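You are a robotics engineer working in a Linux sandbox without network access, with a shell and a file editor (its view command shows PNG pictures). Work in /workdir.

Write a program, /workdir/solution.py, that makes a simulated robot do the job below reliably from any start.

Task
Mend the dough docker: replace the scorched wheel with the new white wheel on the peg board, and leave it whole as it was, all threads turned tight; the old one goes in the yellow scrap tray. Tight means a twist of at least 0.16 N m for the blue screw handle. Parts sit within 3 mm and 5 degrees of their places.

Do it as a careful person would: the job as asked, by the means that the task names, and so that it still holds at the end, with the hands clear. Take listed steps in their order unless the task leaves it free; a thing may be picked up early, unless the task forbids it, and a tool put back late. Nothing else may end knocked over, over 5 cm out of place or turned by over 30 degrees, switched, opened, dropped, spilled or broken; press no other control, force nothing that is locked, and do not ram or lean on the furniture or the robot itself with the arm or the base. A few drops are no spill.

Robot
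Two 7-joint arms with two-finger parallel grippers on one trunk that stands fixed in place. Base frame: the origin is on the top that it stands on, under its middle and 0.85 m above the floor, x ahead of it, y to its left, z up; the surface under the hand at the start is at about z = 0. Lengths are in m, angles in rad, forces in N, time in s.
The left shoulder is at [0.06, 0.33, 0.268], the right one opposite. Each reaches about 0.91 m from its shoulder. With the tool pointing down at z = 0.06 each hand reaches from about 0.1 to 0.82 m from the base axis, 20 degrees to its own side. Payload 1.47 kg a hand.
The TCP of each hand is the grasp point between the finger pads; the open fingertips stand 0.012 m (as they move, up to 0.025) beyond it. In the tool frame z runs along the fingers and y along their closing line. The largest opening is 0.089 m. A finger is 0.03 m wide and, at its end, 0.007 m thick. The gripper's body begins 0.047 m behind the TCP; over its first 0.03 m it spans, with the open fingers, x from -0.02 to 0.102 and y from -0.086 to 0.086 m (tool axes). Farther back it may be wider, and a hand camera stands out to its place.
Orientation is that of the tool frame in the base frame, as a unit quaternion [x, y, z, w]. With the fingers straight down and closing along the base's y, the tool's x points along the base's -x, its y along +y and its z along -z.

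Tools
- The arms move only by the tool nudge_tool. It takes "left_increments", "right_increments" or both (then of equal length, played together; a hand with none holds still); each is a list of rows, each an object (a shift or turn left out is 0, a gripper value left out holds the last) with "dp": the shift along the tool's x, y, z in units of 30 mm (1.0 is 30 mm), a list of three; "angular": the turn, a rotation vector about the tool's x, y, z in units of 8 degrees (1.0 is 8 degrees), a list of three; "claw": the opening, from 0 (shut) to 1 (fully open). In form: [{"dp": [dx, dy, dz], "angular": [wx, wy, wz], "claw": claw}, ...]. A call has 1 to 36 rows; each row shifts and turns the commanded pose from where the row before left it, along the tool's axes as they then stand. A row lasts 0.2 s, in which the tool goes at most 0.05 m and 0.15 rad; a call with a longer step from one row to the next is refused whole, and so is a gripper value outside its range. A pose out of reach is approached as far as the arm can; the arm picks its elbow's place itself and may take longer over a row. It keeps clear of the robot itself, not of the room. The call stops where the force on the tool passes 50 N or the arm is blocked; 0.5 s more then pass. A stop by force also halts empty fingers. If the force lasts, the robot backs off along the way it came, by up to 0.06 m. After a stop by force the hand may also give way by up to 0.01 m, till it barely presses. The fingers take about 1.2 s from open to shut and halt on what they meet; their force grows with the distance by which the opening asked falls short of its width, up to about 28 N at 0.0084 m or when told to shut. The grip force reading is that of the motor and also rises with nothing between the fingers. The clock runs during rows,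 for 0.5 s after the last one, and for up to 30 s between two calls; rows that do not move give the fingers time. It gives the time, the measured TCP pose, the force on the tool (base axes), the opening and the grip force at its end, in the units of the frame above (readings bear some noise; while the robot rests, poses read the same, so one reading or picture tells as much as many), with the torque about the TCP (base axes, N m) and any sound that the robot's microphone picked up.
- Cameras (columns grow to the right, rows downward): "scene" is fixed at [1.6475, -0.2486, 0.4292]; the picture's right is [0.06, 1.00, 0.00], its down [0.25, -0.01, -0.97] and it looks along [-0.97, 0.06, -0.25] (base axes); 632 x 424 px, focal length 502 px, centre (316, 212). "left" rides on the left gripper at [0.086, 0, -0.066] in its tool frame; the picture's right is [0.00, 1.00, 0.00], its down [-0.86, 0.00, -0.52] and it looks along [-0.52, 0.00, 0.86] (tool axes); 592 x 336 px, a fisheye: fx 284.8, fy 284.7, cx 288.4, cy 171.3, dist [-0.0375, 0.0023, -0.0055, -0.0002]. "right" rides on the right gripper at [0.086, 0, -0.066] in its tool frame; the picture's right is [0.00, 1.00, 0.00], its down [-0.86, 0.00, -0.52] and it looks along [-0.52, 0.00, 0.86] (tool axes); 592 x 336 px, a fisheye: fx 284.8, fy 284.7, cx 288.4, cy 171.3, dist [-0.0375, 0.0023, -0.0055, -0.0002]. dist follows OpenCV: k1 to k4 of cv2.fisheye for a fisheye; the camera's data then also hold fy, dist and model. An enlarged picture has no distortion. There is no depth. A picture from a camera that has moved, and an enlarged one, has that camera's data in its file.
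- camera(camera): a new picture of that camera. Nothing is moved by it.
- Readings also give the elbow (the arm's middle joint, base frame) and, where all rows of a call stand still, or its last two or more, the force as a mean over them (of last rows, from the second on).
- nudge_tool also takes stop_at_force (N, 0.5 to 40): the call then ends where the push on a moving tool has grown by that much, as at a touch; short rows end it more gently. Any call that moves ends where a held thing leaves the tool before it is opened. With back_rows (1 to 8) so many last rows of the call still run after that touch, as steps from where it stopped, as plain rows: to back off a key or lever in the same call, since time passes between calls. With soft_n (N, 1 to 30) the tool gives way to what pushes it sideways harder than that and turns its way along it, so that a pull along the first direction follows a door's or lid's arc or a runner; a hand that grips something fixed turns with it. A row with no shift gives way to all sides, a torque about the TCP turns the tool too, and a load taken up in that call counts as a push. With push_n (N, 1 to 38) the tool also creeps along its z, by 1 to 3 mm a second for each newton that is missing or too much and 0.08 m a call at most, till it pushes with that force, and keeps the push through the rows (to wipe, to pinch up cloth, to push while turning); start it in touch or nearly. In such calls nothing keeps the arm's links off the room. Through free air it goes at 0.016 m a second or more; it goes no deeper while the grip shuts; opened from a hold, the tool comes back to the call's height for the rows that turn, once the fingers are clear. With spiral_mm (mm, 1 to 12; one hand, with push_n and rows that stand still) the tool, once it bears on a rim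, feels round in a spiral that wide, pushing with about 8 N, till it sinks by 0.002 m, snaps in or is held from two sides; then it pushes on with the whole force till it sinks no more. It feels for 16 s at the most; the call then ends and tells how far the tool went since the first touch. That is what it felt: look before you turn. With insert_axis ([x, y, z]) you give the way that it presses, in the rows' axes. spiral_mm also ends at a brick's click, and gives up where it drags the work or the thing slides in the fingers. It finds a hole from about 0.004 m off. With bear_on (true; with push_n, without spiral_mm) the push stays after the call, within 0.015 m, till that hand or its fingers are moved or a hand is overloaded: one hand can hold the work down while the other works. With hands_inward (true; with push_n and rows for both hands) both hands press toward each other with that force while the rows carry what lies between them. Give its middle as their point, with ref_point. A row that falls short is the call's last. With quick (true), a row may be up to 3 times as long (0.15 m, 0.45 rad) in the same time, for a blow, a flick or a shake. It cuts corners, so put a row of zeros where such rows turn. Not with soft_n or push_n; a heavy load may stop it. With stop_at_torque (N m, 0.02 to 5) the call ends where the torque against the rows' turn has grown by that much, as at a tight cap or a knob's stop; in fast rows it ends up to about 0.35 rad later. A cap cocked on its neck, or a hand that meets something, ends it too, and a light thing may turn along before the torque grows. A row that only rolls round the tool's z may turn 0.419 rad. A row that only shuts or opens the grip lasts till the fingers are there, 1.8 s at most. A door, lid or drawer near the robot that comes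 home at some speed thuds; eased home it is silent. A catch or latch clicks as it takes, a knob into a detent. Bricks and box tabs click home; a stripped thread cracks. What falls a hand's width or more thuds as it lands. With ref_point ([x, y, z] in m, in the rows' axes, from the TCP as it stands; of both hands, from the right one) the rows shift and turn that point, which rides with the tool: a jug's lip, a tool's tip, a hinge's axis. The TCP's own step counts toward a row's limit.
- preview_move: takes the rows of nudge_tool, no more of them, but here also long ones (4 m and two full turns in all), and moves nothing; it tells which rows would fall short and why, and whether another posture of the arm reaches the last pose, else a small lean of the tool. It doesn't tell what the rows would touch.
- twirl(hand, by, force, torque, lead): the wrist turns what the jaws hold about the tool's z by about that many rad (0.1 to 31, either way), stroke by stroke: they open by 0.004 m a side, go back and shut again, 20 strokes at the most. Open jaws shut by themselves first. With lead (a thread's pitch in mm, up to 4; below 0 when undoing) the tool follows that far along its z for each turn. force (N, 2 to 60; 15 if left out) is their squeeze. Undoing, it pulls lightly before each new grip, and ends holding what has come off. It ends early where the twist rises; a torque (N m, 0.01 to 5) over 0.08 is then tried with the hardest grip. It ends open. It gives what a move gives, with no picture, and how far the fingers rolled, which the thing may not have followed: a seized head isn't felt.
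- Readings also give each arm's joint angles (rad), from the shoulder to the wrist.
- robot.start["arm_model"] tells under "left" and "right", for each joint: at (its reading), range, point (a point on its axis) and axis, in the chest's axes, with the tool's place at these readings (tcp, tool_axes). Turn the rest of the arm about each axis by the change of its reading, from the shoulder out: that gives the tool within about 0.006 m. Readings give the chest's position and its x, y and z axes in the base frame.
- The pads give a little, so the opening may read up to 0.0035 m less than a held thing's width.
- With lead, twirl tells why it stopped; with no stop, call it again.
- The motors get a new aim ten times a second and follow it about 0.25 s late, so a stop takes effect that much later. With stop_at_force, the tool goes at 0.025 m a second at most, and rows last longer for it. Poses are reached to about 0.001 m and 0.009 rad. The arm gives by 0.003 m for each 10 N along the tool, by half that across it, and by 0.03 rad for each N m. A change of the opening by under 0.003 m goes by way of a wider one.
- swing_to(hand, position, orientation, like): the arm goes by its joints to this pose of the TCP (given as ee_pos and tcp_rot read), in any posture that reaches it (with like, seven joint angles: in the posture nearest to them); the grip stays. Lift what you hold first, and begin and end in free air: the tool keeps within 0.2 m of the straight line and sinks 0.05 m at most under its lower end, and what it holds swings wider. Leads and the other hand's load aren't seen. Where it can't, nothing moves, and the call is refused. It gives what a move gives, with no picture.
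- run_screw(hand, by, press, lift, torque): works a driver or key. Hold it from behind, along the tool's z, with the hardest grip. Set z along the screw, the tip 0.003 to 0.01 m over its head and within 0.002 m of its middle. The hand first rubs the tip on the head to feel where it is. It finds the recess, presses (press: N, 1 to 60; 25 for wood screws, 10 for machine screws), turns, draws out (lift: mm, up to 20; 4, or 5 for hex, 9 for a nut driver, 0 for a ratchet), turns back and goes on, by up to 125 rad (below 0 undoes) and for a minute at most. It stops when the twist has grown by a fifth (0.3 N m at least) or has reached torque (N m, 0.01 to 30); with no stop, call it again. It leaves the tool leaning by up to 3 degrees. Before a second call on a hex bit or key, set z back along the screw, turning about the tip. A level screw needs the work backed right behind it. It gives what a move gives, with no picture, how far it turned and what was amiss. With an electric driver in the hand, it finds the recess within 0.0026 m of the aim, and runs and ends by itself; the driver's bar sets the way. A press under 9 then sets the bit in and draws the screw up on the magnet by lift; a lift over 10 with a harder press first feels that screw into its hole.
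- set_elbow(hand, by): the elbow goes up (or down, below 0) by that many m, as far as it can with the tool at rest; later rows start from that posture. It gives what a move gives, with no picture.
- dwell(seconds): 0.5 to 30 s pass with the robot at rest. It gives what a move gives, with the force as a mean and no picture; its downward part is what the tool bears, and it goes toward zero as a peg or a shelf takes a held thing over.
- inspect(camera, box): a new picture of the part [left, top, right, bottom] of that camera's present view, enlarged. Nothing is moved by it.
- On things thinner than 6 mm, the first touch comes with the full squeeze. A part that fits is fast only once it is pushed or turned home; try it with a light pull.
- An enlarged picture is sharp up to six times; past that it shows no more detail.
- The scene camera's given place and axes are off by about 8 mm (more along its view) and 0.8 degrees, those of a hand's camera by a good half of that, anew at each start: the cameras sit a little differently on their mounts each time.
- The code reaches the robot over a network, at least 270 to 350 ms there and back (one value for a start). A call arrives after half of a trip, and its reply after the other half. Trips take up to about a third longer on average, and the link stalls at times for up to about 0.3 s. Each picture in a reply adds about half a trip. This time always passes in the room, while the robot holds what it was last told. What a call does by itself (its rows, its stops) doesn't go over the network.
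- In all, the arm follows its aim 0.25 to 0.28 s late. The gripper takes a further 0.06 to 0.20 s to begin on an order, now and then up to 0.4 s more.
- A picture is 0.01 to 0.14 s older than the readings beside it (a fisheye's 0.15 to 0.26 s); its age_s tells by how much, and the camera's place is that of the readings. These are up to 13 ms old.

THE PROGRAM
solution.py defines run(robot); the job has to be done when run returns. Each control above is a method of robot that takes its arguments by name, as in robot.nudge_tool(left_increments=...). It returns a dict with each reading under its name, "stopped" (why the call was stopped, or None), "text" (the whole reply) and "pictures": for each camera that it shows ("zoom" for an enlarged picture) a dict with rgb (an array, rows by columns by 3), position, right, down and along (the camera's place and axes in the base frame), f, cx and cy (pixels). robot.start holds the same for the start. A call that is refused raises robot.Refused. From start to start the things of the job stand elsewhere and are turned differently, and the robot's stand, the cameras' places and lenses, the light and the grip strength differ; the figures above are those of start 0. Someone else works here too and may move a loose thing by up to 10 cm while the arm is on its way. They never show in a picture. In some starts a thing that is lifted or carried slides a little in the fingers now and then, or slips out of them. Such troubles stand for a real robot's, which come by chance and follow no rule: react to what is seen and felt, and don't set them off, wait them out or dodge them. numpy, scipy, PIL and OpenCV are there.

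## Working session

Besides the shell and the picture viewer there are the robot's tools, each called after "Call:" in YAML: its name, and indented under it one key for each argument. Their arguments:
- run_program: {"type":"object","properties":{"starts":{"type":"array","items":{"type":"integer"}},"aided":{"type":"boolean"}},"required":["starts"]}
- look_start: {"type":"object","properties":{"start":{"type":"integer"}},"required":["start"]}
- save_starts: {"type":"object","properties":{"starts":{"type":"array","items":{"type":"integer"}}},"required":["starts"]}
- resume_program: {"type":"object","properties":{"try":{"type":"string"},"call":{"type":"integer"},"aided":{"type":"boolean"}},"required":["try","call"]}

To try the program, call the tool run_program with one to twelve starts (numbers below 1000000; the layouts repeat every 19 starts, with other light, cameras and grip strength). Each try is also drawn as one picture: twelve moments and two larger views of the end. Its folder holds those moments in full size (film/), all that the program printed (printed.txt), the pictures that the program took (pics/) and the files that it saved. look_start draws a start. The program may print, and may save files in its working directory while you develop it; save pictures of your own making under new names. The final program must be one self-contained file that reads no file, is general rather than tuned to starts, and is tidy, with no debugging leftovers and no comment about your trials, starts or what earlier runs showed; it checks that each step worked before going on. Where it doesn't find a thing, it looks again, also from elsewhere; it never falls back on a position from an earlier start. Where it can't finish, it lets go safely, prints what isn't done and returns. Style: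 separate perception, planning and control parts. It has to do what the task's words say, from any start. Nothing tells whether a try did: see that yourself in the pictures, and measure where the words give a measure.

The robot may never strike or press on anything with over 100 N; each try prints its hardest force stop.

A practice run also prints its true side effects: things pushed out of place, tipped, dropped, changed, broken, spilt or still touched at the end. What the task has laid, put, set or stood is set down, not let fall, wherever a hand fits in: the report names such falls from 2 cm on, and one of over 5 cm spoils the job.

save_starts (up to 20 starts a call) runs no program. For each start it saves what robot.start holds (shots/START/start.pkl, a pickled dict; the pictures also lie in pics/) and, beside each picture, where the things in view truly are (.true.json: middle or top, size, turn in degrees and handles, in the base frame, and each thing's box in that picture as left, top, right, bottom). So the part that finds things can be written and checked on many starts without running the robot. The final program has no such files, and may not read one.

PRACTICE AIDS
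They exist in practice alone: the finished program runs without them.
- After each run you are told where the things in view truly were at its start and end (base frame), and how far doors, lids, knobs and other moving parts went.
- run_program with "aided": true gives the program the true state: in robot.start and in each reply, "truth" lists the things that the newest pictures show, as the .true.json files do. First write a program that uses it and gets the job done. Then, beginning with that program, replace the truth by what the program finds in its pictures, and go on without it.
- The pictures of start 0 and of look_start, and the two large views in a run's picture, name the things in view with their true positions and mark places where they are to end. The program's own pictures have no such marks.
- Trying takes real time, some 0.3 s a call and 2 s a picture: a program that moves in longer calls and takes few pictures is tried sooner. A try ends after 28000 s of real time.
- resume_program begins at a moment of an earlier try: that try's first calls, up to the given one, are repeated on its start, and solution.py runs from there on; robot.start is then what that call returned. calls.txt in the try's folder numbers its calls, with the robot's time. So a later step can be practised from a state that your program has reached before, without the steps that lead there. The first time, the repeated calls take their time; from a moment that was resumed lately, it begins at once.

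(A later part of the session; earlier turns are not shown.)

```bash
cd /workdir; ls; ls dev dev/src tmp | head -120; wc -l dev/src/*.py; cat dev/build.sh; cat dev/src/a_model.py
```

```text
dev
pics
runs
shots
solution.py
start0
tmp
dev:
P.py
base.py
build.sh
ctl0.py
e1.py
e2.py
e3.py
e4.py
e5.py
inject.py
lg.sh
mock.py
mont.py
show.py
src
t1.py
t10.py
t11.py
t12.py
t2.py
t3.py
t4.py
t5.py
t6.py
t7.py
t8.py
t9.py
wrap.py

dev/src:
a_model.py
b_perception.py
c_planning.py
d_control.py
e_job.py

tmp:
a.png
a.txt
b.png
b.txt
cmp.py
dbg.py
dbg2.py
e.py
ed.py
err.pkl
exp_012.py
f.sh
geo.py
hole.py
hole2.py
m.png
m.py
m0.png
m1.png
m1.txt
m2.png
m2.txt
maps.pkl
new.pkl
old.pkl
rec.py
reg.py
src_010
src_014
src_015
src_017
src_018
t13.py
t13.txt
t20.py
t21.py
t30.py
t31.py
t32.py
t33.py
t34.py
t35.py
t36.py
t37.py
t40.py
t41.py
t42.py
t43.py
t44.py
t45.py
  260 dev/src/a_model.py
  539 dev/src/b_perception.py
  412 dev/src/c_planning.py
  347 dev/src/d_control.py
  376 dev/src/e_job.py
 1934 total
#!/bin/bash
# build.sh [extra files...]: no argument gives the final file
cd /workdir; cat dev/src/[a-e]_*.py "$@" > solution.py; python3 -m py_compile solution.py && rm -rf __pycache__; wc -l solution.py
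awk 'length>120{print FILENAME": "FNR": "length}' dev/src/*.py
"""Mend the dough docker: swap its scorched wheel for the new one on the peg board.

The file has five parts: the model of the things, perception, planning, control, and the job that joins them.
Lengths are in m, angles in rad, forces in N; places are in the robot's base frame unless said otherwise.
"""
import itertools
import math
from collections import namedtuple
from dataclasses import dataclass, field, replace

import cv2
import numpy as np
from scipy import ndimage
from scipy.spatial.transform import Rotation

# ======================================================================================================================
# Model: geometry, the docker's parts and the hand
# ======================================================================================================================

DEG = math.pi / 180
TURN = 2 * math.pi
UP = np.array([0.0, 0.0, 1.0])


class Failure(Exception):
    """The job cannot go on."""


class Trouble(Exception):
    """A step has not worked, but may on another try."""


class Lost(Trouble):
    """A part is not in the hand, or not where it was thought to be."""


def rotation(vector):
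    return Rotation.from_rotvec(vector).as_matrix()


def wrap(angle, period=TURN):
    return (angle + period / 2) % period - period / 2


def unit(vectors):
    return vectors / (np.linalg.norm(vectors, axis=-1, keepdims=True) + 1e-12)


def heading(vector):
    return math.atan2(vector[1], vector[0])


def level_distance(a, b):
    return np.linalg.norm(np.asarray(a)[..., :2] - np.asarray(b)[..., :2], axis=-1)


def at_height(point, z):
    return np.array([point[0], point[1], z])


def circle(radius, z, count):
    angles = np.arange(count) * TURN / count
    return np.column_stack([radius * np.cos(angles), radius * np.sin(angles), np.full(count, z)])


def square_grid(half, step):
    ticks = np.arange(-round(half / step), round(half / step) + 1) * step
    return np.array([[x, y, 0.0] for x in ticks for y in ticks])


class Pose:
    """A rigid frame: its origin p and its axes, the columns of R."""

    def __init__(self, p, R):
        self.p, self.R = np.array(p, float), R

    @staticmethod
    def upright(p, yaw=0.0):
        return Pose(p, rotation(yaw * UP))

    @staticmethod
    def on_side(p, axis_heading):
        return Pose(p, rotation(axis_heading * UP) @ rotation([0, TURN / 4, 0]) @ rotation(TURN / 4 * UP))

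    def __matmul__(self, other):
        return Pose(self.apply(other.p), self.R @ other.R)

    def apply(self, points):
        return points @ self.R.T + self.p

    def local(self, points):
        return (points - self.p) @ self.R

    def inverse(self):
        return Pose(-self.p @ self.R, self.R.T)

    def nudged(self, change, axes):
        """The frame shifted by change[:3] and turned about its origin by change[3:], both along the given axes."""
        return Pose(self.p + axes @ change[:3], rotation(axes @ change[3:]) @ self.R)

    @property
    def yaw(self):
        return heading(self.R[:, 0])

    @property
    def tilt(self):
        return math.acos(min(1.0, abs(self.R[2, 2])))


Colour = namedtuple('Colour', 'hue spread palest deepest')
GREY = Colour(0, 180, 0.0, 0.27)
RED = Colour(-3, 19, 0.17, 1.0)
BROWN = Colour(28, 11, 0.4, 1.0)
YELLOW = Colour(46, 10, 0.6, 1.0)
BLUE = Colour(218, 22, 0.34, 1.0)
SPIKES = 12
SPIKE_ROOT, SPIKE_END = 0.003, 0.0014
TRAY_BEND, TRAY_SLOPE = 0.012, 0.007


@dataclass(frozen=True)
class Shape:
    """A kind of thing. Its frame lies in its middle, z along its bore; intact is the share left of its outline."""
    name: str
    radius: float
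    height: float
    bore: float = 0.0
    chamfer: float = 0.001
    sides: int = 36
    spike_tip: float = 0.0
    colour: tuple = GREY
    length: float = 0.0
    intact: float = 1.0

    @property
    def period(self):
        """The turn about its axis after which it looks the same; 0 for a round thing."""
        if self.length:
            return TURN / 2
        return TURN / SPIKES if self.spike_tip else TURN / self.sides if self.sides < 12 else 0.0

    @property
    def reach(self):
        return max(self.radius, self.spike_tip, math.hypot(self.radius, self.length / 2))

    @property
    def width(self):
        """What the jaws measure across it."""
        return 2 * self.reach * math.cos(self.period / 2)

    @property
    def corners(self):
        """The corners of its convex body, spikes left out."""
        top, edge = self.height / 2, self.chamfer
        if self.length:
            bends = itertools.product(*[(TRAY_BEND - v, v - TRAY_BEND) for v in (self.length / 2, self.radius)], [0])
            return np.vstack([circle(r, z, 16) + bend for bend in bends
                              for r, z in ((TRAY_BEND, top - edge), (TRAY_BEND - TRAY_SLOPE, -top))])
        profile = [(self.radius - edge, top), (self.radius, top - edge)]
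        return np.vstack([circle(r, sign * z, self.sides) for r, z in profile for sign in (1, -1)])


HANDLE = Shape('handle', radius=0.015, height=0.074, sides=6, colour=BLUE)
COLLAR = Shape('collar', radius=0.017, height=0.012, bore=0.0056)
SPACER = Shape('spacer', radius=0.013, height=0.012, bore=0.0056, colour=RED)
WHEEL = Shape('white wheel', radius=0.020, height=0.0138, bore=0.0056, chamfer=0.0013, spike_tip=0.028)
SCORCHED = replace(WHEEL, name='scorched wheel', colour=BROWN, intact=0.7)
TRAY = Shape('scrap tray', radius=0.05, length=0.12, height=0.025, colour=YELLOW)

# The docker stands upright in its holder. The stack is listed from the top, as far down as the fingers reach.
HANDLE_HEIGHT = 0.2665
SHOULDER, STUD_TOP = 0.2295, 0.243
STACK = ((COLLAR, 0.221), (WHEEL, 0.2081), (SPACER, 0.1952), (WHEEL, 0.1823))
THREAD_PITCH = 0.00125
THREAD_TURNS = 6
PEG_HEIGHT = 0.027
TRAY_FLOOR = 0.004
LEVEL = 8 * DEG


@dataclass(eq=False)
class Part:
    """A part of the docker: where it was last seen or put, its seat, and the yaws at which the fingers snagged."""
    shape: Shape
    pose: Pose
    seat: Pose = None
    loose: bool = False
    spikes: np.ndarray = field(default_factory=lambda: np.arange(SPIKES))
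    snags: tuple = ()

    @property
    def name(self):
        return self.shape.name

    @property
    def fallen(self):
        return self.pose.tilt > LEVEL

    def come_to_rest(self, floor):
        """Takes the pose that it falls into when it is let go on a level surface."""
        if self.pose.tilt > 60 * DEG:
            self.pose = Pose.on_side(at_height(self.pose.p, floor + self.shape.width / 2), heading(self.pose.R[:, 2]))
        else:
            self.pose = Pose.upright(at_height(self.pose.p, floor + self.shape.height / 2), self.pose.yaw)


@dataclass(frozen=True, eq=False)
class Stance:
    """A pose of the tool with a level closing line. At pitch 0 it points down; more pitch lowers the camera's side."""
    p: np.ndarray
    yaw: float
    pitch: float = 0.0

    @staticmethod
    def of(pose):
        return Stance(pose.p, wrap(heading(pose.R[:, 1]) - TURN / 4), math.atan2(-pose.R[2, 0], -pose.R[2, 2]))

    @staticmethod
    def holding(point, in_tool, yaw, pitch=0.0):
        """The stance that brings a point of the tool's frame to the given point."""
        return Stance(point - Stance(point, yaw, pitch).pose.R @ in_tool, yaw, pitch)

    @property
    def pose(self):
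        return Pose(self.p, rotation(self.yaw * UP) @ rotation([0, math.pi - self.pitch, 0]))

    def raised(self, by):
        return Stance(self.p + by * UP, self.yaw, self.pitch)

    def toward(self, other, share):
        return Stance(self.p + share * (other.p - self.p), self.yaw + share * (other.yaw - self.yaw),
                      self.pitch + share * (other.pitch - self.pitch))


WIDEST = 0.089
PAD = 0.015


def fingertip(opening):
    """How far the fingertips stand beyond the TCP: they swing on links as they close."""
    return math.sqrt(0.055 ** 2 - (opening / 2 - 0.009) ** 2) - 0.03


def box_points(*sides):
    return np.array(list(itertools.product(*[np.linspace(a, b, 2 + int((b - a) / 0.025)) for a, b in sides])))


def finger_points(opening):
    tip, inside = fingertip(opening), opening / 2
    steps = ((tip - 0.016, tip, 0.008), (tip - 0.034, tip - 0.016, 0.016), (-0.075, tip - 0.04, 0.041))
    finger = np.vstack([box_points((-PAD, PAD), (inside, inside + thick), (back, front))
                        for back, front, thick in steps])
    return np.vstack([finger, finger * [1, -1, 1]])


GRIPPER_POINTS = np.vstack([box_points((-0.038, 0.038), (-0.055, 0.055), (-0.16, -0.075)),
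                            box_points((-0.055, -0.038), (-0.02, 0.02), (-0.14, -0.09))])
CAMERA_POINTS = np.vstack([box_points((0.07, 0.102), (-0.025, 0.025), (-0.077, -0.047)),
                           box_points((0.06, 0.112), (-0.025, 0.025), (-0.11, -0.08))])
BODY_POINTS = np.vstack([GRIPPER_POINTS, CAMERA_POINTS] + [circle(0.05, z, 12) for z in (-0.19, -0.24, -0.29)])
```

```bash
cd /workdir; cat dev/src/b_perception.py
```

```text
# ======================================================================================================================
# Perception: pictures in, poses out
# ======================================================================================================================

Sighting = namedtuple('Sighting', 'pose quality')
FAINT, FAIR, CLEAR, SURE = 0.33, 0.45, 0.6, 0.7
MOUNT_SLACK = np.array([0.005] * 3 + [0.5 * DEG] * 3)


class Camera:
    """A lens at a given pose. The error is that of the given pose: three shifts and three turns in its own axes."""

    def __init__(self, picture, error, given=None):
        self.lens = picture
        self.size = np.array(np.shape(picture['rgb'])[1::-1])
        axes = np.column_stack([picture[k] for k in ('right', 'down', 'along')])
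        self.given = given or Pose(picture['position'], axes)
        self.correct(error)

    def correct(self, error):
        self.error = error
        self.camera = self.given.nudged(error, self.given.R)

    def pixels(self, points):
        lens = self.lens
        x, y, z = np.moveaxis(self.camera.local(points), -1, 0)
        if lens.get('model') == 'fisheye':
            off_axis = np.hypot(x, y) + 1e-12
            angle = np.minimum(np.arctan2(off_axis, z), 1.35)
            scale = angle * np.polyval([*lens['dist'][::-1], 1.0], angle ** 2) / off_axis
        else:
            scale = 1 / np.maximum(z, 1e-6)
        return np.stack([lens['cx'] + lens['f'] * x * scale, lens['cy'] + lens.get('fy', lens['f']) * y * scale], -1)

    def shows(self, points, margin=3):
        uv = self.pixels(points)
        ahead = unit(self.camera.local(points))[..., 2] > math.cos(62 * DEG)
        return ahead & np.all((uv > margin) & (uv < self.size - margin), axis=-1)

    def density(self, point):
        """Pixels to the metre at that point."""
        across = unit(np.cross(point - self.camera.p, self.camera.R[:, 1]))
        return np.linalg.norm(self.pixels(point + 0.001 * across) - self.pixels(point)) / 0.001

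    def box_round(self, shape, pose, margin):
        """A square of the picture that holds the thing and a margin round it."""
        uv = self.pixels(pose.apply(np.vstack([shape.corners, circle(shape.reach, 0.0, 12)])))
        half = int(np.clip(np.ptp(uv, axis=0).max() / 2 + margin * self.density(pose.p), 30, self.size.min() // 2))
        middle = np.clip((uv.min(0) + uv.max(0)) / 2, half, self.size - half).astype(int)
        return [int(v) for v in (*(middle - half), *(middle + half))]


class View(Camera):
    """A picture with its camera."""

    def __init__(self, picture, error):
        super().__init__(picture, error)
        self.rgb = np.asarray(picture['rgb'], np.float32)
        self._smooth, self._grain = {}, {}

    def smooth(self, sigma):
        sigma = round(max(0.6, sigma), 1)
        if sigma not in self._smooth:
            self._smooth[sigma] = cv2.GaussianBlur(self.rgb, (0, 0), sigma)
        return self._smooth[sigma]

    def colours(self, points):
        return sample(self.smooth(1.0), self.pixels(points))

    def grain(self, sigma):
        """Edge strength from 0 to 1 with the doubled angle of the edge's normal, as one complex picture."""
        sigma = round(max(0.6, sigma) * 2) / 2
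        if sigma not in self._grain:
            image = self.smooth(sigma)
            slope = (np.gradient(image, axis=1) + 1j * np.gradient(image, axis=0)) * max(1.0, sigma)
            self._grain[sigma] = (slope ** 2).mean(2) / ((abs(slope) ** 2).mean(2) + faint(image.mean(2)) ** 2)
        return self._grain[sigma]


def faint(brightness):
    """The slope, in grey levels a pixel, below which a change is grain or shading and no edge."""
    return 1.2 + 0.012 * brightness


def sample(image, uv):
    where = [uv[..., 1], uv[..., 0]]
    return np.stack([ndimage.map_coordinates(image[..., k], where, order=1, mode='nearest') for k in range(3)], -1)


def has_colour(rgb, colour):
    hsv = cv2.cvtColor(np.float32(rgb).reshape(-1, 1, 3), cv2.COLOR_RGB2HSV).reshape(np.shape(rgb))
    return ((abs(wrap(hsv[..., 0] - colour.hue, 360)) <= colour.spread) & (hsv[..., 1] >= colour.palest)
            & (hsv[..., 1] <= colour.deepest) & (hsv[..., 2] > 14))


def strung(corners, spacing):
    """Evenly spaced points on a closed polygon, and its direction at each."""
    loop = np.vstack([corners, corners[:1]])
    sides = np.diff(loop, axis=0)
    marks = np.concatenate([[0], np.cumsum(np.linalg.norm(sides, axis=1))])
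    along = np.arange(spacing / 2, marks[-1], spacing)
    side = np.searchsorted(marks, along) - 1
    directions = unit(sides[side])
    return loop[side] + directions * (along - marks[side])[:, None], directions


def contour(corners, eye):
    """Those corners of a convex body that bound it as seen from the eye, in order."""
    along = unit(corners.mean(0) - eye)
    across = unit(np.cross(along, np.eye(3)[np.argmin(abs(along))]))
    rays = corners - eye
    flat = rays @ np.column_stack([across, np.cross(along, across)]) / (rays @ along)[:, None]
    return corners[cv2.convexHull(np.float32(flat), returnPoints=False).ravel()]


def behind_hub(shape, points, eye):
    probes = points[:, None] + unit(eye - points)[:, None] * np.linspace(0.001, 0.03, 20)[:, None]
    inside = (np.hypot(probes[..., 0], probes[..., 1]) < shape.radius) & (abs(probes[..., 2]) < shape.height / 2)
    return inside.any(1)


def spike_edges(shape, eye):
    """Points on the flanks of a wheel's spikes that the hub doesn't hide, their directions and their spike's number."""
    outward = circle(1.0, 0.0, SPIKES)
    aside = unit(np.cross(outward, eye - outward * shape.radius))
    root = np.array([outward * shape.radius + sign * SPIKE_ROOT * aside for sign in (1, -1)])
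    end = np.array([outward * shape.spike_tip + sign * SPIKE_END * aside for sign in (1, -1)])
    shares = np.linspace(0.25, 0.85, 4)[:, None, None, None]
    points = root + shares * (end - root)
    directions = np.broadcast_to(unit(end - root), points.shape).reshape(-1, 3)
    numbers = np.broadcast_to(np.arange(SPIKES), points.shape[:-1]).ravel()
    seen = ~behind_hub(shape, points.reshape(-1, 3), eye)
    return points.reshape(-1, 3)[seen], directions[seen], numbers[seen]


def outline(shape, eye, fine):
    """Points on the edges that a thing shows to the eye and their directions, all in the thing's frame."""
    spacing = 0.004 if shape.length else 0.0015
    face = math.copysign(shape.height / 2, eye[2])
    below = face - math.copysign(shape.chamfer, face)
    edges = [strung(contour(shape.corners, eye), spacing)]
    if shape.spike_tip:
        points, directions = edges[0]
        near_face = points[:, 2] * face > 0
        edges = [(points[near_face], directions[near_face]), spike_edges(shape, eye)[:2]]
    if shape.bore and abs(eye[2] - face) > 0.25 * np.linalg.norm(eye):
        edges.append(strung(circle(shape.bore + shape.chamfer, face, 36), spacing))
        rims = [(shape.radius - shape.chamfer, face, 1)]
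        if fine:
            rims += [(shape.radius, below, 1), (shape.bore, below, -1)]
        for radius, z, side in rims:
            points, directions = strung(circle(radius, z, 36), spacing)
            seen = side * (points[:, :2] @ eye[:2]) > 0
            edges.append((points[seen], directions[seen]))
    return np.vstack([e[0] for e in edges]), np.vstack([e[1] for e in edges])


def skin(shape, eye):
    """Points of a thing that show its own colour to the eye, in its frame."""
    if shape.bore and abs(eye[2]) > 0.4 * np.linalg.norm(eye):
        return circle((shape.radius + shape.bore) / 2, math.copysign(shape.height / 2, eye[2]), 12)
    return 0.6 * strung(contour(shape.corners, eye), shape.reach / 2)[0]


def traced(view, pose, points, directions):
    """Where edge points of a thing lie in the picture, and the edge's normal there."""
    uv = view.pixels(pose.apply(points))
    along = unit(view.pixels(pose.apply(points + 1e-4 * directions)) - uv)
    return uv, along @ np.array([[0.0, 1.0], [-1.0, 0.0]])


def agreement(view, uv, normals, sigma):
    """For each point, from -1 to 1: has the picture an edge there that runs the right way?"""
    grain = view.grain(sigma)
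    column, row = (np.clip(np.rint(uv[..., k]).astype(int), 0, grain.shape[1 - k] - 1) for k in (0, 1))
    return (grain[row, column] * (normals[:, 0] - 1j * normals[:, 1]) ** 2).real


def best_shift(view, shape, pose, shifts, step):
    """Slides the thing's outline over the picture; gives the best of the shifted poses that has the right colour."""
    eye = pose.local(view.camera.p)
    offsets = (view.pixels(pose.p + shifts) - view.pixels(pose.p))[:, None]
    coloured = has_colour(sample(view.smooth(1.0), view.pixels(pose.apply(skin(shape, eye))) + offsets), shape.colour)
    likely = np.flatnonzero((coloured.mean(1) > 0.5) & view.shows(pose.p + shifts))
    if not len(likely):
        return Sighting(pose, 0.0)
    uv, normals = traced(view, pose, *outline(shape, eye, fine=False))
    scores = agreement(view, uv + offsets[likely], normals, 0.5 * step * view.density(pose.p)).mean(1)
    return Sighting(Pose(pose.p + shifts[likely[scores.argmax()]], pose.R), scores.max())


def edge_matches(view, shape, pose, reach):
    """Seeks each outline point's edge along its normal, within reach; gives points, normals and the edges' pixels."""
    density = view.density(pose.p)
    points, directions = outline(shape, pose.local(view.camera.p), fine=density > 4000)
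    uv, normals = traced(view, pose, points, directions)
    span, sigma = max(1.5, reach * density), max(0.7, 0.00012 * density)
    steps = np.arange(-math.ceil(span * 2) - 2, math.ceil(span * 2) + 3) / 2
    lines = uv[:, None] + normals[:, None] * steps[:, None]
    aside = normals[:, None, ::-1] * [1, -1] * max(1.0, 0.0004 * density)
    profiles = np.mean([sample(view.smooth(sigma), lines + k * aside) for k in (-1, 0, 1)], axis=0)
    slopes = np.sqrt((np.gradient(profiles, 0.5, axis=1) ** 2).mean(2))
    before, here, after = slopes[:, :-2], slopes[:, 1:-1], slopes[:, 2:]
    peaks = (here >= before) & (here > after) & (here > faint(profiles.mean((1, 2)))[:, None])
    merit = peaks * np.sqrt(here) * np.exp(-(steps[1:-1] / span) ** 2)
    best = (np.arange(len(points)), merit.argmax(1))
    found = (merit[best] > 0) & view.shows(pose.apply(points))
    bend = np.minimum(before[best] - 2 * here[best] + after[best], -1e-6)
    offsets = steps[1:-1][best[1]] + 0.25 * (before[best] - after[best]) / bend
    return points[found], normals[found], (uv + normals * offsets[:, None])[found]


def align(views, shape, start, slack, axes=np.eye(3), calibrate=False, starts=None):
    """Fits a thing's outline to the edges in the views.

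    The slack tells how far the pose may stray from the start: three shifts and three turns along the axes. With
    calibrate, the error of the views' camera is fitted too, and starts tell where each view seems to show the thing.
    """
    spread = np.concatenate([slack, MOUNT_SLACK * calibrate])
    free = np.flatnonzero(spread)
    state, first_error = np.zeros(12), views[0].error

    def posed(values):
        if calibrate:
            for view in views:
                view.correct(first_error + values[6:] * spread[6:])
        return start.nudged(values[:6] * spread[:6], axes)

    def misses(values):
        pose = posed(values)
        return np.concatenate([((view.pixels(pose.apply(points)) - edges) * normals).sum(1) / density
                               for view, density, (points, normals, edges) in zip(views, densities, matches)])

    densities = [view.density(start.p) for view in views]
    fineness = max(0.00012, 0.35 / min(densities))
    for reach in (0.0015, 0.0015, 0.001, 0.0007, 0.0005, 0.0004):
        seen = starts or [posed(state)] * len(views)
        matches = [edge_matches(view, shape, pose, reach) for view, pose in zip(views, seen)]
        for sweep in range(3):
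            miss = misses(state)
            slopes = np.column_stack([(misses(state + 1e-4 * np.eye(12)[k]) - miss) / 1e-4 for k in free])
            tolerance = 0.01 if starts and sweep < 2 else max(fineness, reach / 3)
            weights = 0.2 / (fineness ** 2 * (1 + (miss / tolerance) ** 2) ** 2)
            state[free] -= np.linalg.solve(slopes.T @ (slopes * weights[:, None]) + np.eye(len(free)),
                                           slopes.T @ (miss * weights) + state[free])
        starts = None
    pose = posed(state)
    return Sighting(pose, min(likeness(view, shape, pose) for view in views))


def likeness(view, shape, pose):
    """How well the picture shows the thing's outline in that pose: 1 at best, about 0 by chance."""
    uv, normals = traced(view, pose, *outline(shape, pose.local(view.camera.p), fine=False))
    return float(agreement(view, uv, normals, 0.0003 * view.density(pose.p)).mean()) / shape.intact


def sightings(view, shape, guesses, half, slack, axes=np.eye(3), places=3, tries=2):
    """Seeks a thing up to half from each guess, in the plane of the first two axes; gives the best finds first."""
    step = min(0.0025, max(0.001, shape.reach / 25, 1.3 / view.density(guesses[0].p)))
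    tile = min(half, 0.02)
    shifts = square_grid(tile, step) @ axes.T
    rough = []
    for offset in square_grid(half - tile, 2 * tile) @ axes.T:
        probes = guesses[0].p + offset + square_grid(tile + shape.reach, 0.004) @ axes.T
        if half == tile or worth_a_look(view, shape, probes):
            rough += [best_shift(view, shape, Pose(guess.p + offset, guess.R), shifts, step) for guess in guesses]
    rough = sorted((found for found in rough if found.quality > 0.15), key=lambda found: -found.quality)
    chosen = []
    for found in rough:
        if len(chosen) < places * tries and sum(level_distance(found.pose.p, c.pose.p) < 0.02 for c in chosen) < tries:
            chosen.append(found)
    return sorted((align([view], shape, found.pose, slack, axes) for found in chosen), key=lambda f: -f.quality)


def worth_a_look(view, shape, probes):
    probes = probes[view.shows(probes)]
    column, row = np.rint(view.pixels(probes)).astype(int).T
    return (len(probes) > 0 and np.count_nonzero(abs(view.grain(1.0)[row, column]) > 0.6) > 3
            and np.count_nonzero(has_colour(view.smooth(1.0)[row, column], shape.colour)) > 6)


def upright_guesses(view, shape, point):
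    step = np.clip(6 / view.density(point), 0.0014, 0.0035) / shape.reach
    count = max(1, round(shape.period / (0.1 if shape.length else step)))
    return [Pose.upright(point, shape.period * k / count) for k in range(count)]


def fallen_guesses(shape, point):
    """The poses of a ring that stands on its rim, or of the handle on its side, on the table at that point."""
    count = round(math.pi * max(shape.height / 2, shape.reach) / 0.0035)
    return [Pose.on_side(at_height(point, shape.width / 2), math.pi * k / count) for k in range(count)]


def shows_hole(view, shape, pose):
    """Has the face that a thing turns to the camera a hole in its middle?"""
    face = math.copysign(shape.height / 2, pose.local(view.camera.p)[2])
    middle = np.vstack([circle(radius, face, 24) for radius in np.arange(0.001, 0.0075, 0.0005)])
    dark, bright = np.percentile(view.colours(pose.apply(middle)).sum(1) + 15, [5, 95])
    return bright > 1.38 * dark


def with_hole_down(view, pose):
    """The handle's pose with z toward its closed end, where the camera sees one of its ends."""
    eye = pose.local(view.camera.p)
    sees_end = abs(eye[2]) - HANDLE.height / 2 > 0.1 * np.linalg.norm(eye)
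    if sees_end and shows_hole(view, HANDLE, pose) == (eye[2] > 0):
        return Pose(pose.p, pose.R @ rotation([math.pi, 0, 0]))
    return pose


def best_of(found, otherwise):
    return found[0] if found else Sighting(otherwise, 0.0)


def see_upright(view, shape, point, half, height_slack=0.002):
    """Things of that shape that stand or lie flat about as high as the point and up to half from it."""
    slack = [0.004, 0.004, height_slack, 0, 0, 0.1 * bool(shape.period)]
    return sightings(view, shape, upright_guesses(view, shape, point), half, slack)


def see_fallen(view, shape, point, half):
    return sightings(view, shape, fallen_guesses(shape, point), half, [0.004, 0.004, 0.002, 0, 0, 0.1])


def see_on_spindle(view, shape, axis, low, high):
    """The thing on the upright axis, between two heights; a fit that strays from the axis counts less."""
    slack, found = [0.001, 0.001, 0.002, 0, 0, 0.1 * bool(shape.period)], []
    for heights in np.array_split(np.arange(low, high + 0.001, 0.002), max(1, round((high - low) / 0.006))):
        guesses = [guess for z in heights for guess in upright_guesses(view, shape, at_height(axis, z))]
        found += sightings(view, shape, guesses, 0.002, slack, tries=4)
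    return max(found, key=lambda sighting: sighting.quality - 60 * max(0.0015, level_distance(sighting.pose.p, axis)),
               default=Sighting(guesses[0], 0.0))


def see_propped(view, shape, point, half):
    """A wheel with a broken outline that doesn't lie flat, by a patch of its colour and size; the nearest first.

    How it leans stays unknown, so it is given the tallest pose that it can have.
    """
    step, face = 0.002, math.pi * shape.radius ** 2
    points = at_height(point, shape.radius) + square_grid(half + 2 * shape.reach, step)
    coloured = view.shows(points) & has_colour(view.colours(points), shape.colour)
    labels, count = ndimage.label(ndimage.binary_opening(coloured.reshape(math.isqrt(len(points)), -1), iterations=2))
    patches = [points[labels.ravel() == k + 1] for k in range(count)]
    middles = [patch.mean(0) for patch in patches if 0.5 < len(patch) * step ** 2 / face < 1.7
               and level_distance(patch, patch.mean(0)).max() < 1.2 * shape.reach]
    return [Sighting(Pose.on_side(at_height(middle, shape.reach), 0.0), SURE)
            for middle in sorted(middles, key=lambda middle: level_distance(middle, point))]


def see_again(view, part, half, axis):
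    """A part close to where it was, in that one of its like poses which is nearest to the old one.

    A broken outline tells little about depth, so such a wheel close to its seat is taken to be in it.
    """
    shape, old = part.shape, part.pose
    if part.fallen and shape.intact < 1:
        return best_of(see_propped(view, shape, old.p, half), old)
    if part.fallen:
        return see_near(view, shape, old, half, 0.0)
    if part.loose:
        new, quality = best_of(see_upright(view, shape, old.p, half, 0.0007), old)
    else:
        leeway = 0.002 if shape.intact == 1 else 0.004
        new, quality = see_on_spindle(view, shape, axis, old.p[2] - leeway, old.p[2] + leeway)
        if shape.intact < 1 and new.p[2] < part.seat.p[2] + 0.007:
            new = Pose(part.seat.p, new.R)
    return Sighting(Pose.upright(new.p, old.yaw + wrap(new.yaw - old.yaw, shape.period or TURN)), quality)


def see_dropped(view, shape, point, half):
    """Things of that shape that lie or stand on the table, or on a peg; the best finds first."""
    found = [] if shape.spike_tip else see_fallen(view, shape, point, half)
    for height in [shape.height / 2] + [PEG_HEIGHT] * (shape is WHEEL):
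        found += see_upright(view, shape, at_height(point, height), half)
    return sorted(found, key=lambda sighting: -sighting.quality)


def sight_axes(view, point):
    """Two axes across the line of sight to the point, and that line."""
    sight = unit(point - view.camera.p)
    across = unit(np.cross(sight, view.camera.R[:, 1]))
    return np.column_stack([across, np.cross(sight, across), sight])


def see_near(view, shape, pose, half=0.004, depth=0.003):
    """The thing close to a pose, or a sighting of no quality."""
    axes = sight_axes(view, pose.p)
    turns = [rotation(pose.R[:, 2] * shape.period * k / 6) for k in (range(-3, 3) if shape.period else [0])]
    guesses = [Pose(pose.p + axes[:, 2] * d, turn @ pose.R) for turn in turns
               for d in np.linspace(-depth, depth, 1 + 2 * round(depth / 0.003))]
    return best_of(sightings(view, shape, guesses, half, [0.003] * 3 + [0.03] * 3, axes, places=2), pose)


def attitudes(shape, step):
    """Turns of a thing, about a step apart, in which it may have come to rest."""
    tilts = np.arange(TURN / 4, 55 * DEG, -step) if shape is HANDLE else np.linspace(0, TURN / 4, round(1 + 1.6 / step))
    spins = np.arange(0, shape.period or 0.1, (0.0035 if shape.spike_tip else 0.008) / shape.reach)
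    return [rotation(way * UP) @ rotation([0, tilt, 0]) @ rotation(spin * UP) for tilt in tilts for spin in spins
            for way in np.linspace(0, TURN, math.ceil(0.01 + TURN * math.sin(tilt) / step), endpoint=False)]


def see_any_way(view, shape, point, half):
    """A thing in a close view, be it flat, on its side, leaning or on top of something low."""
    plain = best_of(see_dropped(view, shape, point, half), Pose.upright(point))
    if plain.quality > SURE + 0.07:
        return plain
    axes = sight_axes(view, point)
    places = [point + axes[:, 2] * (z - point[2]) / axes[2, 2] for z in (0.011, 0.019, 0.027)]
    guesses = [Pose(p, turn) for turn in attitudes(shape, 0.13 if shape is HANDLE else 0.22) for p in places]
    odd = best_of(sightings(view, shape, guesses, half, [0.004] * 3 + [0.1] * 3, axes, places=1, tries=8), plain.pose)
    best = odd if odd.quality > plain.quality + 0.08 else plain
    if shape.intact < 1 and (best.quality < CLEAR or best.pose.tilt > LEVEL):
        return best_of(see_propped(view, shape, point, half), plain.pose)
    return best


def see_in_hand(view, shape, tool, expected):
    """The pose, in the tool's frame, of a thing between the pads, where it can only slide and swing."""
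    sight = unit(expected.p - tool.local(view.camera.p))
    axes = tool.R @ np.column_stack([np.cross([0, 1, 0], sight), [0, 1, 0], sight])
    pose, best = tool @ expected, Sighting(tool @ expected, 0.0)
    for slide, swing in ((0.003, 0), (0.012, 4)):
        guesses = [pose.nudged(np.array([0, 0, d, 0, k * 0.003 / shape.reach, 0]), axes)
                   for d in np.arange(-slide, slide + 0.001, 0.003) for k in np.arange(-swing, swing + 0.1, 0.5)]
        found = sightings(view, shape, guesses, slide, [0.003, 0.001, 0.003, 0.02, 0.05, 0.02], axes, places=2)
        best = max([best] + found, key=lambda sighting: sighting.quality)
        if best.quality > CLEAR:
            break
    return Sighting(tool.inverse() @ best.pose, best.quality)


def see_roughly_at(view, shape, pose):
    """The thing up to a few centimetres from a pose. Each search starts where the one before has ended."""
    best = see_near(view, shape, pose, half=0.02, depth=0.021)
    for _ in range(2):
        if best.quality < SURE + 0.07:
            again = see_near(view, shape, Pose.upright(best.pose.p, best.pose.yaw), half=0.008, depth=0.021)
            best = max(best, again, key=lambda sighting: sighting.quality)
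    return best


def calibrated(views, shape, pose, slack):
    """Fits the error of the views' camera, and the thing's pose within the slack, from a rough pose."""
    seen = sorted(((see_roughly_at(view, shape, pose), view) for view in views), key=lambda pair: -pair[0].quality)
    kept = [(found.pose, view) for found, view in seen if found.quality > max(FAIR, 0.75 * seen[0][0].quality)]
    if len(kept) < 0.7 * len(views):
        return Sighting(pose, 0.0), views[0].error
    yaw = kept[0][0].yaw if slack[5] else pose.yaw
    starts = [Pose.upright(found.p, yaw + wrap(found.yaw - yaw, shape.period or TURN)) for found, _ in kept]
    views = [view for _, view in kept]
    return align(views, shape, Pose.upright(pose.p, yaw), slack, calibrate=True, starts=starts), views[0].error


def spikes_present(view, shape, pose):
    """The numbers of those spikes of a coloured wheel that are still there."""
    outward = circle(1.0, 0.0, SPIKES)
    tips = np.array([outward * r for r in np.linspace(shape.spike_tip - 0.003, shape.spike_tip - 0.001, 3)])
    coloured = has_colour(view.colours(pose.apply(tips)), shape.colour).mean(0) > 0.5
    return np.flatnonzero(coloured & ~behind_hub(shape, tips[1], pose.local(view.camera.p)))


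def looks_bare(view, points):
    """Which of these points of the table the picture shows as plain steel."""
    sharp, soft = view.smooth(0.8).mean(2), view.smooth(2.5).mean(2)
    plain = (abs(sharp - soft) < 2.5 + 0.02 * soft) & (soft > 30) & has_colour(view.smooth(1.0), GREY)
    bare = view.shows(points)
    column, row = np.rint(view.pixels(points[bare])).astype(int).T
    bare[bare.copy()] = ndimage.binary_erosion(plain)[row, column]
    return bare


def is_bare_round(view, place, screens):
    """Is the table bare round a place, as far as the camera sees past the screens, each given by its corners?"""
    hidden = np.zeros(view.rgb.shape[:2], np.uint8)
    for corners in screens:
        cv2.fillConvexPoly(hidden, cv2.convexHull(np.int32(view.pixels(corners))), 1)
    points = place + square_grid(0.035, 0.005)
    points = points[view.shows(points)]
    column, row = np.rint(view.pixels(points)).astype(int).T
    seen = ~ndimage.binary_dilation(hidden, iterations=8)[row, column]
    return np.count_nonzero(seen & ~looks_bare(view, points)) < 8 + 0.1 * np.count_nonzero(seen)


def hull(area):
    filled = np.zeros(area.shape, np.uint8)
    if area.any():
        cv2.fillConvexPoly(filled, cv2.convexHull(cv2.findNonZero(np.uint8(area))), 1)
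    return filled > 0


class TableMap:
    """Where the table top has been seen bare."""
    STEP = 0.005

    def __init__(self):
        x, y = np.meshgrid(np.arange(0.0, 0.9, self.STEP), np.arange(-0.6, 0.6, self.STEP), indexing='ij')
        self.points = np.stack([x, y, np.zeros_like(x)], -1)
        self.bare = np.zeros(x.shape, bool)

    def add(self, view):
        bare = looks_bare(view, self.points)
        patches, count = ndimage.label(ndimage.binary_erosion(bare, iterations=3))
        if count:
            widest = patches == 1 + np.argmax(np.bincount(patches.ravel())[1:])
            self.bare |= ndimage.binary_dilation(widest, iterations=4) & bare

    def block(self, point, radius):
        self.bare &= level_distance(self.points, point) > radius

    def extent(self):
        """The table's outline as far as it is known: the hull of what has been seen bare."""
        return hull(self.bare)

    def holds(self, point):
        return bool(np.any(level_distance(self.points[self.extent()], point) < 0.08))

    def distances(self, area):
        """How far each point is from what lies outside the area."""
        return ndimage.distance_transform_edt(area) * self.STEP

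    def open_places(self):
        """Bare points a centimetre apart, how far each is from anything else, and how far from the table's edge."""
        room, inland = (self.distances(area)[::2, ::2] for area in (self.bare, self.extent()))
        return self.points[::2, ::2][room > 0], room[room > 0], inland[room > 0]

    def wide_things(self, known):
        """Discs (x, y, radius) over the wide patches of the table that aren't bare, but for those amid known places."""
        amid = hull(np.any([level_distance(self.points, place) < 0.08 for place in known], axis=0))
        covered = ~self.bare & ~amid
        cores = self.distances(covered & self.extent()) > 0.025
        radii = (self.distances(covered) * (self.distances(~cores) < 0.05))[::6, ::6]
        return np.column_stack([self.points[::6, ::6][radii > 0.025][:, :2], radii[radii > 0.025]])

    def is_on_large_thing(self, point):
        patches, distances = ndimage.label(~self.bare)[0], level_distance(self.points, point)
        return bool(np.any(~self.bare & np.isin(patches, patches[distances < 0.02]) & (distances > 0.07)))
```

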